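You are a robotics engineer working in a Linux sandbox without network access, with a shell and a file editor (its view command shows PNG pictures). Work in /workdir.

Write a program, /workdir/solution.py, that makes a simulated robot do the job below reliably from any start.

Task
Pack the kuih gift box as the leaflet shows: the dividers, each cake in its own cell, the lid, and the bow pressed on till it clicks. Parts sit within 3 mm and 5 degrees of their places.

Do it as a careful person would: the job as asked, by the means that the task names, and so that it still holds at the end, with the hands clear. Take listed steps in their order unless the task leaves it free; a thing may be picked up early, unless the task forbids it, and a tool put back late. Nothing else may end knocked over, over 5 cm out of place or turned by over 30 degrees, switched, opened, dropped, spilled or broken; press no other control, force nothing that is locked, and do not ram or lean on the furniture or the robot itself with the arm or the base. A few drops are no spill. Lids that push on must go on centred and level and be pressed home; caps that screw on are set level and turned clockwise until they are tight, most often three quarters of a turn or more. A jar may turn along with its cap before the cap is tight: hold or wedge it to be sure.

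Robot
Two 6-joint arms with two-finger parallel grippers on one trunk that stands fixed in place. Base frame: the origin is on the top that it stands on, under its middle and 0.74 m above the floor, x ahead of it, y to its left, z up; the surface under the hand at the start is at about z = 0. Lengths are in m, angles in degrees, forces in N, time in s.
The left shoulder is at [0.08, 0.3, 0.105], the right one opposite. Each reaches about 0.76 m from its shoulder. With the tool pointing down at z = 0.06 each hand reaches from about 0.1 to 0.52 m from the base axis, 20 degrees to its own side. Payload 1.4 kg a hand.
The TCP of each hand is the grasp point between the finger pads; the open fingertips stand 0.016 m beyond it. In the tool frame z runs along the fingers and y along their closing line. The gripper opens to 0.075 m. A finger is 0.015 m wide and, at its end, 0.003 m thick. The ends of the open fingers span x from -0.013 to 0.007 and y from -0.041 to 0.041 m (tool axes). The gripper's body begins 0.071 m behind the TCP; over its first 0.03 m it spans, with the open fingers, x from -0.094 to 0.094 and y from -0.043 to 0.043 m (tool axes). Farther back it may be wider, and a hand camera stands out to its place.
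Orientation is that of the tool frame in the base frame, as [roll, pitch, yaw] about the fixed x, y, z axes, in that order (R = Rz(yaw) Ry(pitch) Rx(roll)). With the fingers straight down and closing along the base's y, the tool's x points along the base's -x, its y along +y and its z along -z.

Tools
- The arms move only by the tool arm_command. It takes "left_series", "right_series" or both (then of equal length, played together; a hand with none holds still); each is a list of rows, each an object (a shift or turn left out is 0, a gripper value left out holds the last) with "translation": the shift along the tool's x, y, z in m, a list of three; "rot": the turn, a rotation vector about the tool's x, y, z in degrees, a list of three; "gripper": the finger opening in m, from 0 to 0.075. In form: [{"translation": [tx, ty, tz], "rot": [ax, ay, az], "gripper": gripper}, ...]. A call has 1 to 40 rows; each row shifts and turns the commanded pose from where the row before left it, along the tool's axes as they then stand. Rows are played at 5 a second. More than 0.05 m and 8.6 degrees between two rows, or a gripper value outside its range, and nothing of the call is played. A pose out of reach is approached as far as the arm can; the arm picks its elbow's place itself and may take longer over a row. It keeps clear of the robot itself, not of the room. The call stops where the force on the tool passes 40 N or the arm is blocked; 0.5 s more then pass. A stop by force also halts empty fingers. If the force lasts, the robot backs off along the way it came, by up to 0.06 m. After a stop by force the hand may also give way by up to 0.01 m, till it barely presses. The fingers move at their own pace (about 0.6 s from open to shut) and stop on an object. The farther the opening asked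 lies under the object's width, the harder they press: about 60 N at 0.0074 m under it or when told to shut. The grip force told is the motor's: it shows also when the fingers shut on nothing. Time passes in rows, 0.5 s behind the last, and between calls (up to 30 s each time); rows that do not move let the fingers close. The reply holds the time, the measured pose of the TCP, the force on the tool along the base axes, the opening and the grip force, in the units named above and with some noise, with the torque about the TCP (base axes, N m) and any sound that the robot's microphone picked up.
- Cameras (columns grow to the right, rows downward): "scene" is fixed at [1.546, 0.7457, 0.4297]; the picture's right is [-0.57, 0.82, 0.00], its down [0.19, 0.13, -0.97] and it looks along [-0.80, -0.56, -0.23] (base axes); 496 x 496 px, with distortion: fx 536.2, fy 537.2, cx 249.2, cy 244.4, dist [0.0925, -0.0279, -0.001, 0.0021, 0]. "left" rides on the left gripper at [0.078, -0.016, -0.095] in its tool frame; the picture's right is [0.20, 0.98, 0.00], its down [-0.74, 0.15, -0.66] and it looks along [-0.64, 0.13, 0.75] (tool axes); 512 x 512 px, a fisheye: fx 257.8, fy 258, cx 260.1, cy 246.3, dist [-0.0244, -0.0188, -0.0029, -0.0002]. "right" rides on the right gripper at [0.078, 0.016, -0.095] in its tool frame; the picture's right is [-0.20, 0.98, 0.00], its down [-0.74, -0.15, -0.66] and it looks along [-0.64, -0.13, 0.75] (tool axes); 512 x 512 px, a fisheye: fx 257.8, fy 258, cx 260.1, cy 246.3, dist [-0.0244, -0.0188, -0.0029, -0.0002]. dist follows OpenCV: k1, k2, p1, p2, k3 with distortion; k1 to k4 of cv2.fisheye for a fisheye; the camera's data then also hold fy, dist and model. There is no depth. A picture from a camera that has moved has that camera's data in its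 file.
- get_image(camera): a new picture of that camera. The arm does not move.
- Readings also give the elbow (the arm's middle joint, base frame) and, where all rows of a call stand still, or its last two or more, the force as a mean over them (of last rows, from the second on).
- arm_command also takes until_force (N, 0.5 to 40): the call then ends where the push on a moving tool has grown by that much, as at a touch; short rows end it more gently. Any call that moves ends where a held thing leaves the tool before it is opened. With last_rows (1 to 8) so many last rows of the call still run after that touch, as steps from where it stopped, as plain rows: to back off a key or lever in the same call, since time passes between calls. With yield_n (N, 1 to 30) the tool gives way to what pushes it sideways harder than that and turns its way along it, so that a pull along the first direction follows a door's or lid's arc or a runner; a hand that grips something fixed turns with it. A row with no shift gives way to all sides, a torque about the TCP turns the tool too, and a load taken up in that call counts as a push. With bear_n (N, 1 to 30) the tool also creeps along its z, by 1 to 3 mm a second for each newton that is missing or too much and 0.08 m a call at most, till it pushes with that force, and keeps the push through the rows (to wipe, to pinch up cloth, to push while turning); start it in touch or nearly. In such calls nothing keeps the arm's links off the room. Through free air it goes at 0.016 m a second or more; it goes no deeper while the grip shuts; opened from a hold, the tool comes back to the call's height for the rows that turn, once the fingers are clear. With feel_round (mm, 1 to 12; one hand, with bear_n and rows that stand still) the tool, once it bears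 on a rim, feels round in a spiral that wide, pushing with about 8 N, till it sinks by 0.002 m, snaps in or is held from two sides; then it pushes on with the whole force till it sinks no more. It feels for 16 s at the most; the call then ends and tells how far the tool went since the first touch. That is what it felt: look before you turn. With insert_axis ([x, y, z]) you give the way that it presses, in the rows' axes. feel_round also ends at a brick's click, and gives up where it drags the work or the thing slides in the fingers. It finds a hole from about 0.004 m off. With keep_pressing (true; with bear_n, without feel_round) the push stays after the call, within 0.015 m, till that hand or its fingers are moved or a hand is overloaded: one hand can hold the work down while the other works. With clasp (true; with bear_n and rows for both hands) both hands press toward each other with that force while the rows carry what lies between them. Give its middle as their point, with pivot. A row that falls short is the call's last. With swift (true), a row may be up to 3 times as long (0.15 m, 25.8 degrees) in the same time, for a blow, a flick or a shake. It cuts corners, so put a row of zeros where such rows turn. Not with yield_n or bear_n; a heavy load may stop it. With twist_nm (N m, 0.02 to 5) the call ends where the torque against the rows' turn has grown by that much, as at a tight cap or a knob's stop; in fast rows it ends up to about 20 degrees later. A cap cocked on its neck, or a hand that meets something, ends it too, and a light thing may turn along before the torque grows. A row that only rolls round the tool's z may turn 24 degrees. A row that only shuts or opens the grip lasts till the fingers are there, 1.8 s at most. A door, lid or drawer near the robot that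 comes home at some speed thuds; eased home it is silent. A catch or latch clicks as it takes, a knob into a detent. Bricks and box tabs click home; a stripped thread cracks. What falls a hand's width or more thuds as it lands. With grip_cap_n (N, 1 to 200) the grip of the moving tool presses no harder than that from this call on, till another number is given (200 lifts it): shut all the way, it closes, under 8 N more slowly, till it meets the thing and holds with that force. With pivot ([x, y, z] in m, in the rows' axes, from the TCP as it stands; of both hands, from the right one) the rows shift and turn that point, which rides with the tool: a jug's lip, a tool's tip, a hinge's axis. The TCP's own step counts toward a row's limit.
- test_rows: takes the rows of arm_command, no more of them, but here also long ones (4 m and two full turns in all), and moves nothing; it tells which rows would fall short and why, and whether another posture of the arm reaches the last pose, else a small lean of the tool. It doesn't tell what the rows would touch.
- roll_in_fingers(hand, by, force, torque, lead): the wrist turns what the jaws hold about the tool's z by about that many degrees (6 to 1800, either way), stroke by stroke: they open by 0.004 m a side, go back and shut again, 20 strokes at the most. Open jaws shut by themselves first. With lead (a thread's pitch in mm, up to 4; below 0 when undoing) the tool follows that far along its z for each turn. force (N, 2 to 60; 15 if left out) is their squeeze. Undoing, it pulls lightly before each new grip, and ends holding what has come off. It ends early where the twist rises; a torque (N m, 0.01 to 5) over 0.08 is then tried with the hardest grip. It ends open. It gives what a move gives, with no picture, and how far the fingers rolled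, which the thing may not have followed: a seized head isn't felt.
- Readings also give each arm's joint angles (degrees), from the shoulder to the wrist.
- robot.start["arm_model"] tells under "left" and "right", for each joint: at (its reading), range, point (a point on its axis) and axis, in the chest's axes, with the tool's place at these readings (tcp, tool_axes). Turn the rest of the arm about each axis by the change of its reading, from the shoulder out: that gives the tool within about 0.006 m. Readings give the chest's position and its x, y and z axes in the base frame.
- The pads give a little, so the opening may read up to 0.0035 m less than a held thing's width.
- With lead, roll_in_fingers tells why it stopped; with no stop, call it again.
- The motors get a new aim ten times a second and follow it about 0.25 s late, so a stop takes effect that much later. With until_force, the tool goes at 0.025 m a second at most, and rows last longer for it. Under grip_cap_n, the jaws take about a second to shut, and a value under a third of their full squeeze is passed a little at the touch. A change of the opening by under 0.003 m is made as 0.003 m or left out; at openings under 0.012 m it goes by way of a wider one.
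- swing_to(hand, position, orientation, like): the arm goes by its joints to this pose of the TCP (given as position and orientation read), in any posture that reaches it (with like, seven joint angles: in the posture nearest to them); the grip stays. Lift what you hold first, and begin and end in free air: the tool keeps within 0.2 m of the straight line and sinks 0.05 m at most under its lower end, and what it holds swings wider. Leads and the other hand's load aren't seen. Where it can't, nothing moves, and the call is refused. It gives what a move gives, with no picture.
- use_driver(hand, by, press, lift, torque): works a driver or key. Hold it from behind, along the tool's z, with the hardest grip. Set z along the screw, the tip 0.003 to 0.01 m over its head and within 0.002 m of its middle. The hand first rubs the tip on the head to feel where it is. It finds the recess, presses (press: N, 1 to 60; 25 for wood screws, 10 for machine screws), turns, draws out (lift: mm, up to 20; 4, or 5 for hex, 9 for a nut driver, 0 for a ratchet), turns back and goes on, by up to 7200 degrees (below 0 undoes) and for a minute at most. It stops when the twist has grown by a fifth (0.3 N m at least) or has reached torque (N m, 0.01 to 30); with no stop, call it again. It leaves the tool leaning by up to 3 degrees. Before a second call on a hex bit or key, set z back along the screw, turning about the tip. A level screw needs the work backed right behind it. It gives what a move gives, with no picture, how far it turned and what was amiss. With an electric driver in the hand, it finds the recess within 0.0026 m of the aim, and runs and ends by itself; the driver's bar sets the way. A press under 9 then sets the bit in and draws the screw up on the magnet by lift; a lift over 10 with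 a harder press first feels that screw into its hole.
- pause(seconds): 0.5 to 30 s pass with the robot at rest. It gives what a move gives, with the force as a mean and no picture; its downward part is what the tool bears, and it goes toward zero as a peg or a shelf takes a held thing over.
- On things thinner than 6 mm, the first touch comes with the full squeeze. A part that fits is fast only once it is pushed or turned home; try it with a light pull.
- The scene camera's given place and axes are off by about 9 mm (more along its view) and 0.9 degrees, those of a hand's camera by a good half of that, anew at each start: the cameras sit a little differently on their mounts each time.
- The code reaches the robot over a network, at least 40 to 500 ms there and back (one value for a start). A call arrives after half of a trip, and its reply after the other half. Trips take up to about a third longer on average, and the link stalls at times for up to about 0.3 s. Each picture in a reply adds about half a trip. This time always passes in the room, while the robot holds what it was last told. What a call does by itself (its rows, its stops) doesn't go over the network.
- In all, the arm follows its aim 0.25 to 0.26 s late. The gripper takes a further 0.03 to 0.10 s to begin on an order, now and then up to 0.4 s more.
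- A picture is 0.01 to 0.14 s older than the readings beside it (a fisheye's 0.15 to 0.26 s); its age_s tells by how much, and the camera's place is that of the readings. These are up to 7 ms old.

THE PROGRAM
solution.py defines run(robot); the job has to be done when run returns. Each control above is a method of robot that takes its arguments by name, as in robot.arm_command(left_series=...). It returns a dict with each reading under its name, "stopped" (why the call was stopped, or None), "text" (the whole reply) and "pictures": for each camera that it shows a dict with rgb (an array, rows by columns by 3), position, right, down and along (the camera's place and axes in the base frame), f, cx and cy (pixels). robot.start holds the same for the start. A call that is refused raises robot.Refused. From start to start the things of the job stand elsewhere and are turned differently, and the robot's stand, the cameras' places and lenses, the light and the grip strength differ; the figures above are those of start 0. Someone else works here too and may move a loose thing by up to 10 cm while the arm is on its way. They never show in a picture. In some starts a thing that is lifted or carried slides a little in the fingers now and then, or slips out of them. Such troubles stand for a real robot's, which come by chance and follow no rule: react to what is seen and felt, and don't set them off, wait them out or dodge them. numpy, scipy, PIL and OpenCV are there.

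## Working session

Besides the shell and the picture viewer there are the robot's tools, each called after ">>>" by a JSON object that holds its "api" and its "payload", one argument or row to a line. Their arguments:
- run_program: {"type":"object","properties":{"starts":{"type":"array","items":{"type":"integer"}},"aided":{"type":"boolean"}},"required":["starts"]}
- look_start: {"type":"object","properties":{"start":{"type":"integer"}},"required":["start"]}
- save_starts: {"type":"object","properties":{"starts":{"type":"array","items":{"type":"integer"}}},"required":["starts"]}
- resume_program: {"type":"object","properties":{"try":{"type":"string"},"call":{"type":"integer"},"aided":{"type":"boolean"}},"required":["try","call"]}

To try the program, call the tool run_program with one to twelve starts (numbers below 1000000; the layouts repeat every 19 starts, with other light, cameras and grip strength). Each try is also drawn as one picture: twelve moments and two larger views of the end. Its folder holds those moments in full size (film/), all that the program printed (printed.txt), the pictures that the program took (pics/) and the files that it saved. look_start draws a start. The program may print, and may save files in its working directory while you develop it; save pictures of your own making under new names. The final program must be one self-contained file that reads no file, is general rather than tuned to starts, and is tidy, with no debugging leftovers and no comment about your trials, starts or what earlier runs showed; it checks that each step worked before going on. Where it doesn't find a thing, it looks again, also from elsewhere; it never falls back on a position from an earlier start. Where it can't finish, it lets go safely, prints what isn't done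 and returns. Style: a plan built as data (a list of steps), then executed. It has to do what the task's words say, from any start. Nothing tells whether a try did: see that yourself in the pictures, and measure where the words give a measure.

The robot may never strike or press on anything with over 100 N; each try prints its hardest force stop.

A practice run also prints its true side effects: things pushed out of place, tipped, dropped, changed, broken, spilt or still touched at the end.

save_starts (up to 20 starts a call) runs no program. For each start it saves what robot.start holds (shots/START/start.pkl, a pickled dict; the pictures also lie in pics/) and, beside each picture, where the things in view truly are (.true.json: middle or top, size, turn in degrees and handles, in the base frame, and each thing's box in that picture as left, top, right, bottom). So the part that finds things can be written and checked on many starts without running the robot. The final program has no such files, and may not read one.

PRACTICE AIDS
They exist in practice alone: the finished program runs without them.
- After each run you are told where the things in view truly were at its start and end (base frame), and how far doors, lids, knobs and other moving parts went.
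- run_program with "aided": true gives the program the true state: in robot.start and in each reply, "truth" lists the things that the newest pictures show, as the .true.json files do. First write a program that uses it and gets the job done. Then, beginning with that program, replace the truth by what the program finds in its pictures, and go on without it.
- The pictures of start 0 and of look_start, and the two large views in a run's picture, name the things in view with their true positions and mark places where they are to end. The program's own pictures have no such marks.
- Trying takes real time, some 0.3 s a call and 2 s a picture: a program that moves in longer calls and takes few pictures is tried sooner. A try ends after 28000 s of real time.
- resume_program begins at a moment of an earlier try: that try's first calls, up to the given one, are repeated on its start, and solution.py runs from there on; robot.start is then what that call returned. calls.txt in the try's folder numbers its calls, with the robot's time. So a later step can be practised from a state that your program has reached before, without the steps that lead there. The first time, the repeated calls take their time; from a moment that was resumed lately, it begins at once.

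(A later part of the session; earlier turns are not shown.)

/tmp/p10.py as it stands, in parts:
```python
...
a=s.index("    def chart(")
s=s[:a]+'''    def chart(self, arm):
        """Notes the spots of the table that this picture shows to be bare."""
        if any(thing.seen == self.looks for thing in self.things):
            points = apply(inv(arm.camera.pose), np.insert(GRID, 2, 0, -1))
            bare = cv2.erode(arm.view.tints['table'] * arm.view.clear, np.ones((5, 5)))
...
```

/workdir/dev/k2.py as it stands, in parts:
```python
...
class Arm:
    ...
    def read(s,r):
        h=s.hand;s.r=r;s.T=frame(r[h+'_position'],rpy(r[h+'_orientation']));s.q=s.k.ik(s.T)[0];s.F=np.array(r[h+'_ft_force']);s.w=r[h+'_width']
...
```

View /workdir/dev/v.png

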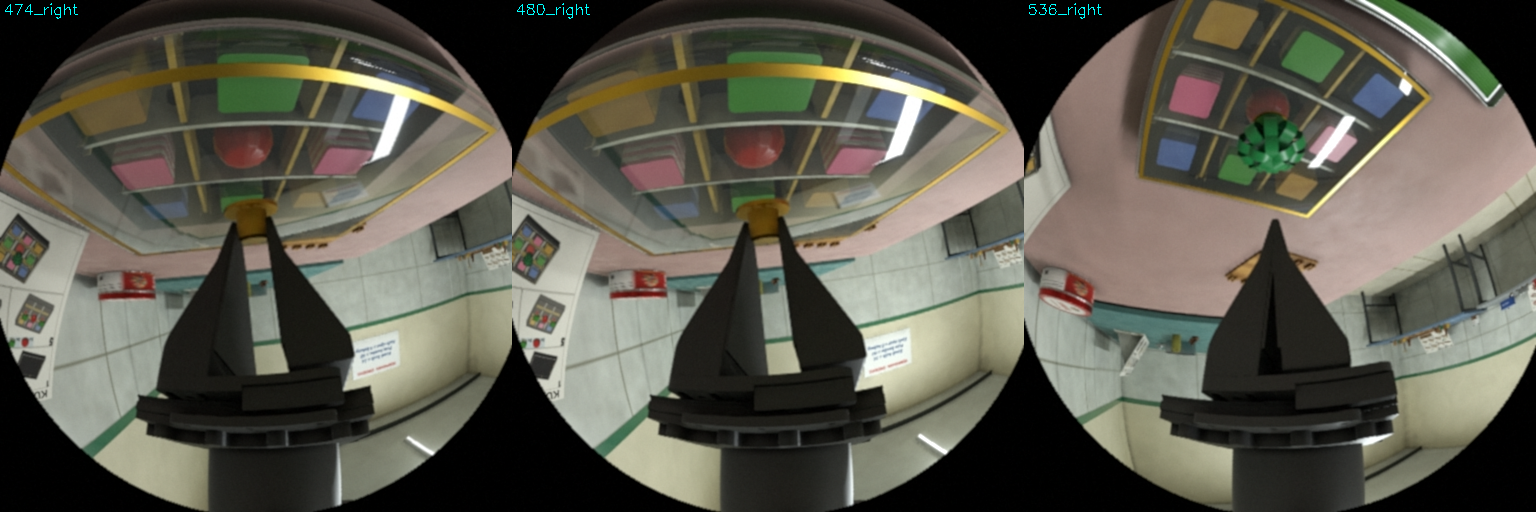

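```bash
cd /workdir/dev; cat mont.py; ls ../runs/106_start205/pics/*.png | wc -l; python3 mont.py $(ls ../runs/106_start205/pics/*.png | tail -96) -c 12 -s .27
```

```text
import sys,cv2,numpy as np
def mont(files,out,cols=3,scale=1.0,crop=None,rot=False):
    ims=[]
    for f in files:
        im=cv2.imread(f) if isinstance(f,str) else f
        if crop: im=im[crop[1]:crop[3],crop[0]:crop[2]]
        if rot: im=im[::-1,::-1]
        im=cv2.resize(im,None,fx=scale,fy=scale,interpolation=cv2.INTER_CUBIC if scale>1 else cv2.INTER_AREA)
        if isinstance(f,str): cv2.putText(im,f.split('/')[-1][:-4],(3,14),0,.5,(255,255,0),1)
        ims.append(im)
    H=max(i.shape[0] for i in ims);W=max(i.shape[1] for i in ims)
    ims=[np.pad(i,((0,H-i.shape[0]),(0,W-i.shape[1]),(0,0))) for i in ims]
    cols=min(cols,len(ims))
    while len(ims)%cols: ims.append(ims[0]*0)
    cv2.imwrite(out,np.vstack([np.hstack(ims[i:i+cols]) for i in range(0,len(ims),cols)]))
if __name__=='__main__':
    import argparse
    a=argparse.ArgumentParser();a.add_argument('f',nargs='+');a.add_argument('-c',type=int,default=3);a.add_argument('-s',type=float,default=1);a.add_argument('-k',type=int,nargs=4);a.add_argument('-r',action='store_true');a.add_argument('-o',default='/workdir/dev/v.png')
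    a=a.parse_args();mont(a.f,a.o,a.c,a.s,a.k,a.r)
143
```

View /workdir/dev/v.png

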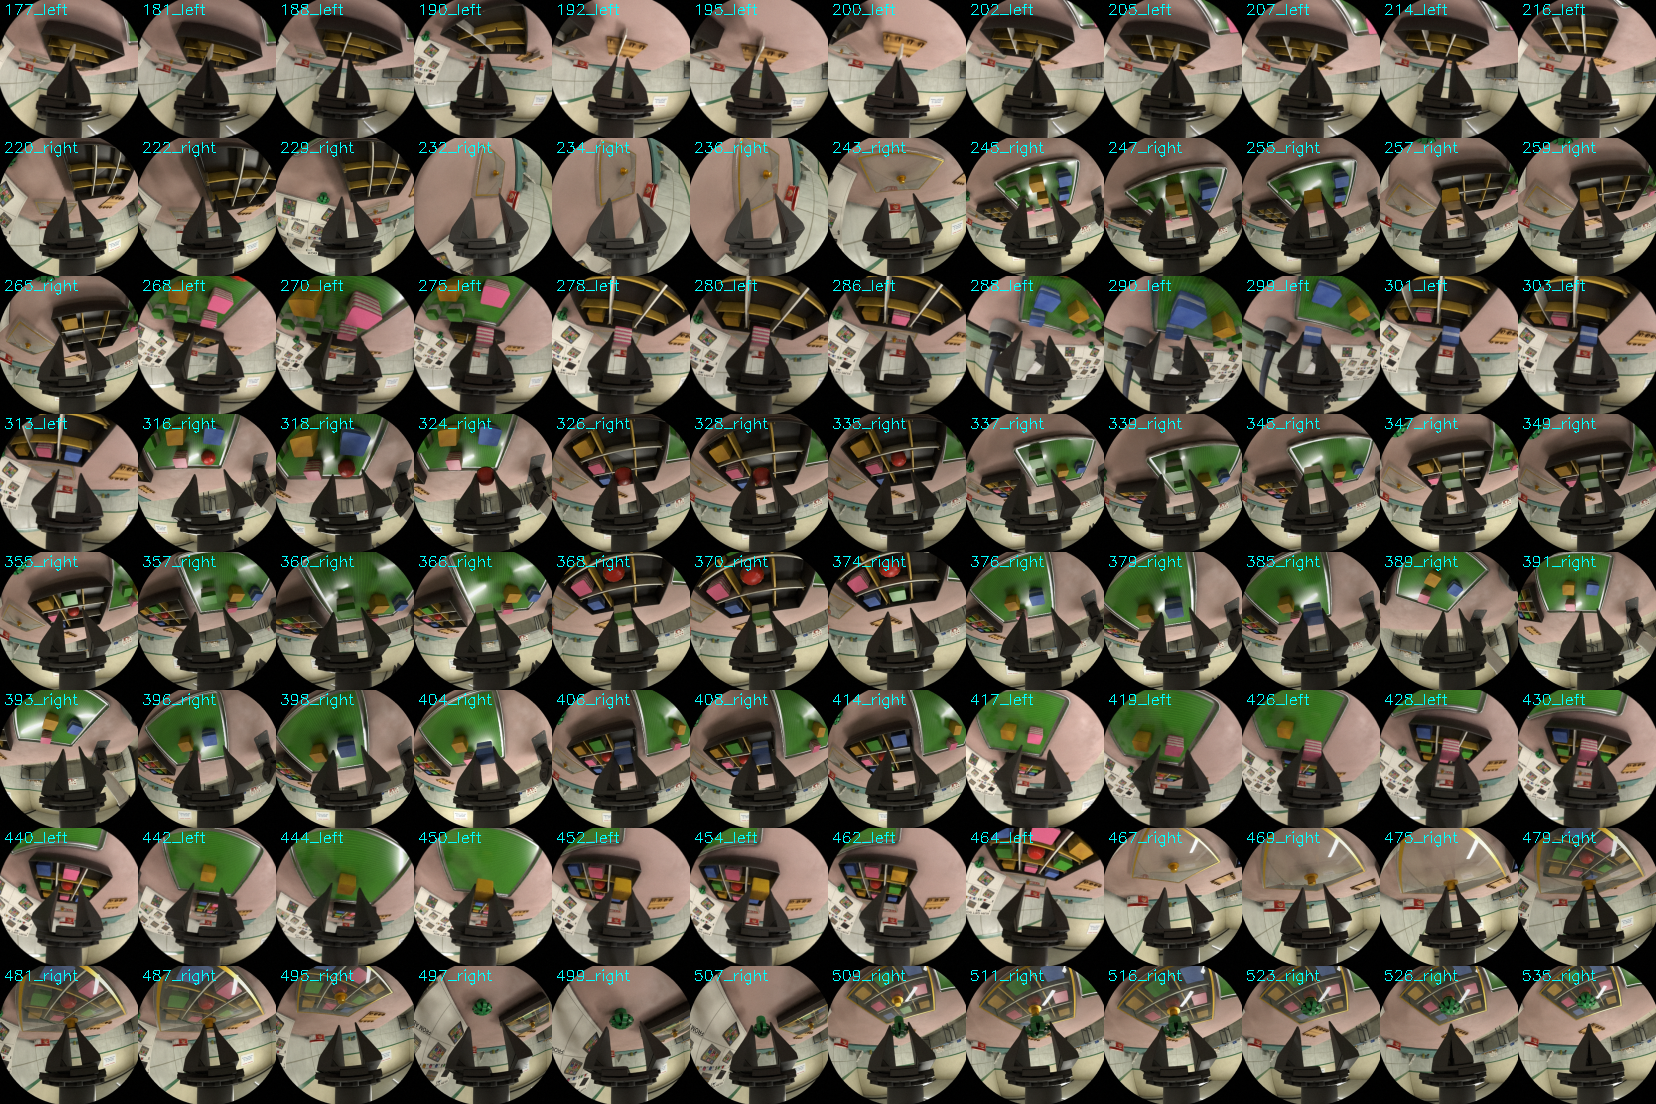

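```bash
cd /workdir/dev; for s in 190 195 196; do python3 mont.py $(ls ../runs/105_start$s/pics/*.png | tail -108) -c 12 -s .26 -k 0 0 512 330 -o /workdir/dev/m$s.png; done
```

```text
(no output)
```

View /workdir/dev/m190.png

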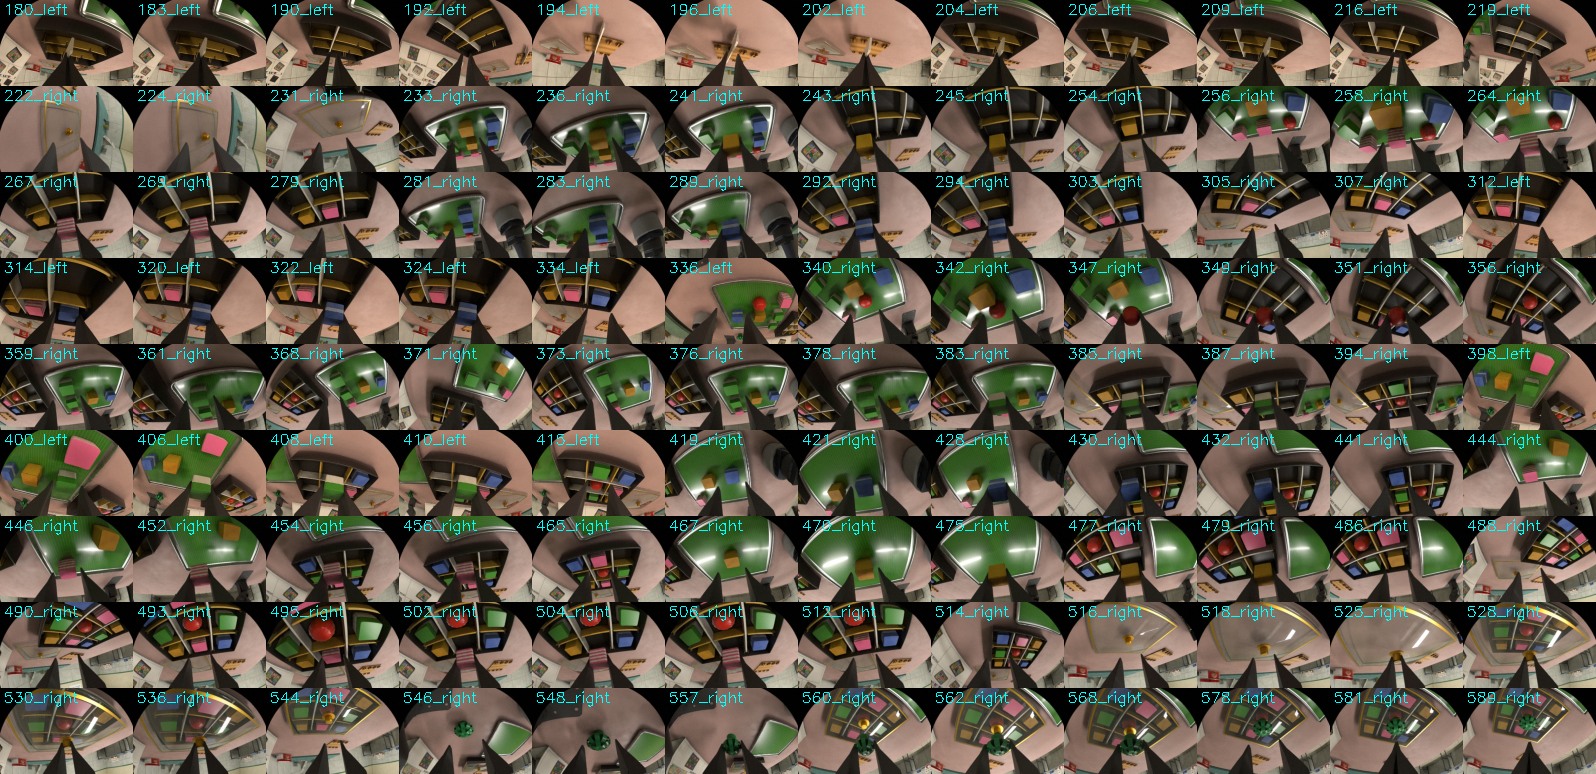

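View /workdir/dev/m195.png

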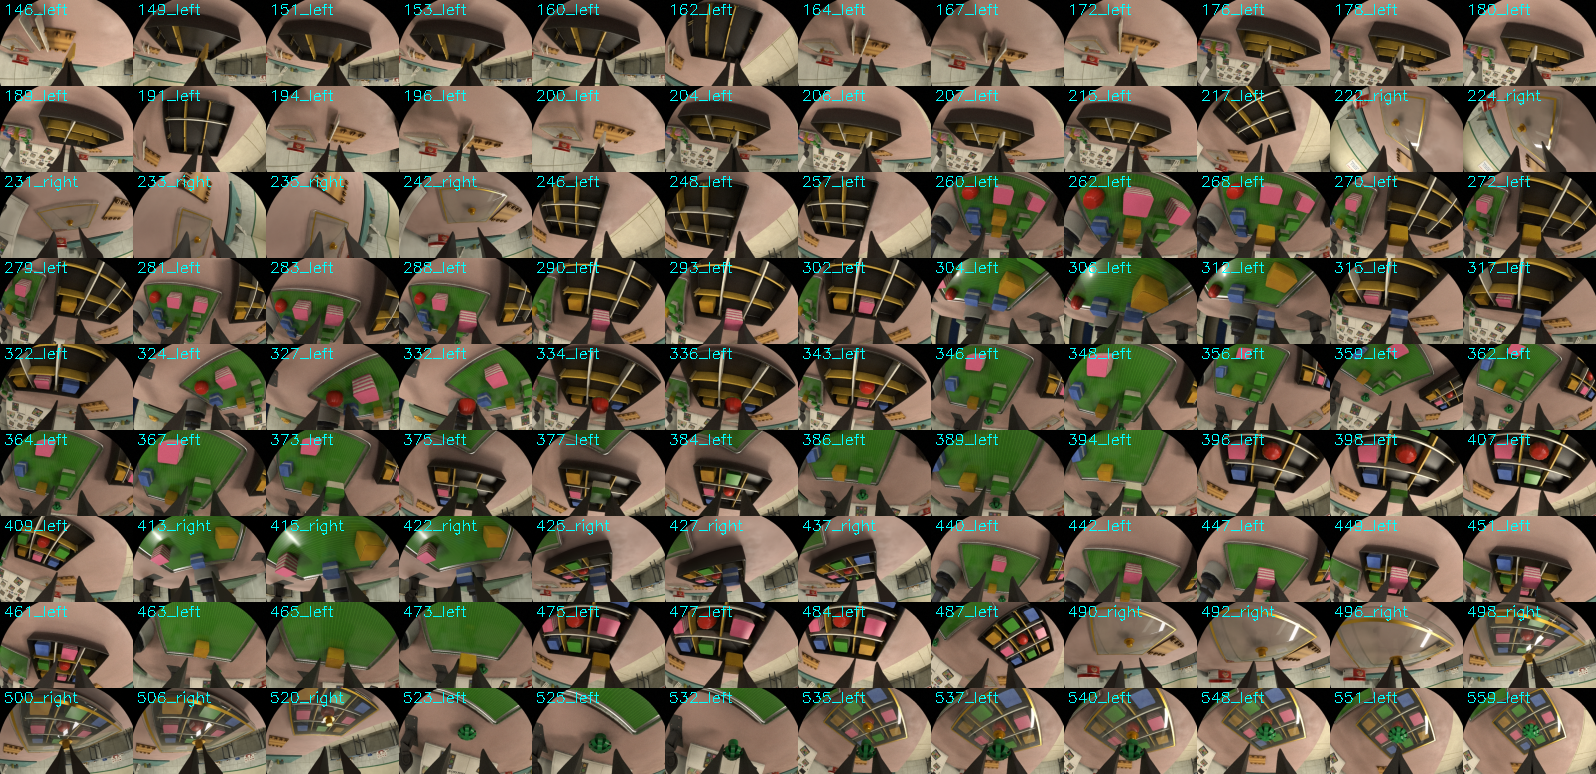

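View /workdir/dev/m196.png

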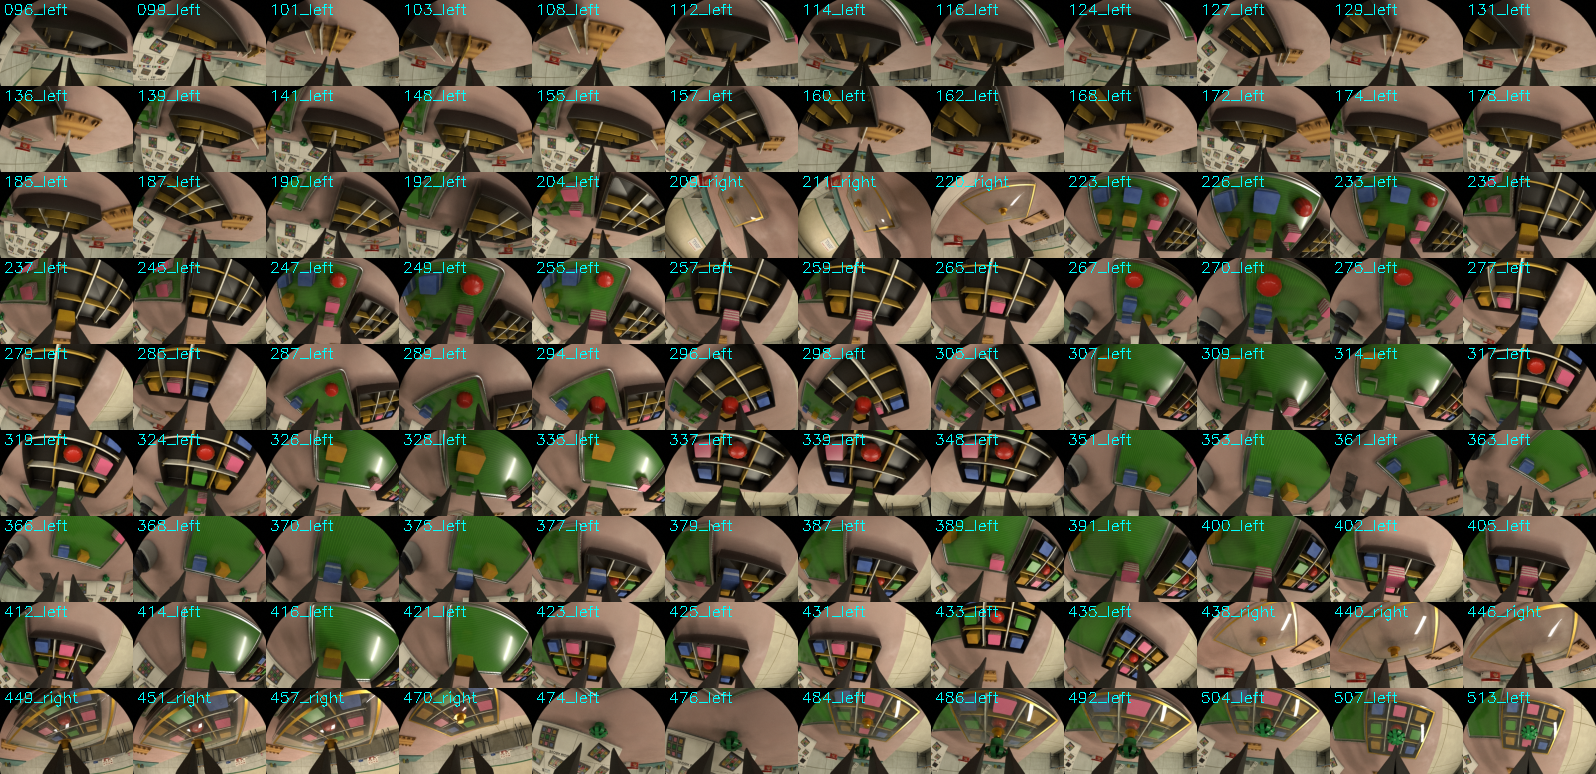

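```bash
cd /workdir && ls -l --time-style=full-iso solution.py && wc -l solution.py && python3 -c "
import ast
t=ast.parse(open('solution.py').read())
print('run defined:', any(isinstance(n,ast.FunctionDef) and n.name=='run' for n in t.body))
print('imports:', sorted({a.name if isinstance(n,ast.Import) else n.module for n in ast.walk(t) if isinstance(n,(ast.Import,ast.ImportFrom)) for a in n.names}))
" ; grep -nE "\bopen\(|pickle|imread|imwrite|np\.load|truth" solution.py | head; diff -rq dev/src dev/src_104 -x __pycache__ && echo "sources unchanged"; ls -lt --time-style=full-iso /workdir | head -8
```

```text
-rw-r--r-- 1 agent agent 132788 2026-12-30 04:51:41.621097152 +0000 solution.py
2583 solution.py
run defined: True
imports: ['contextlib', 'copy', 'cv2', 'dataclasses', 'functools', 'itertools', 'numpy', 'scipy.sparse', 'scipy.sparse.csgraph', 'scipy.spatial', 'scipy.spatial.transform', 'time', 'typing']
sources unchanged
total 288
drwxr-xr-x  16 agent agent   4096 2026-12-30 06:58:10.327543231 +0000 dev
drwxr-xr-x 278 agent agent  12288 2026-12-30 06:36:42.211496151 +0000 runs
-rw-r--r--   1 agent agent 132788 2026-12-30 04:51:41.621097152 +0000 solution.py
drwxr-xr-x   2 agent agent 118784 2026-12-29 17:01:07.329707621 +0000 snap
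drwxr-xr-x   2 agent agent   4096 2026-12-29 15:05:59.621455149 +0000 sv
drwxr-xr-x  21 agent agent   4096 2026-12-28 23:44:25.023434176 +0000 shots
```

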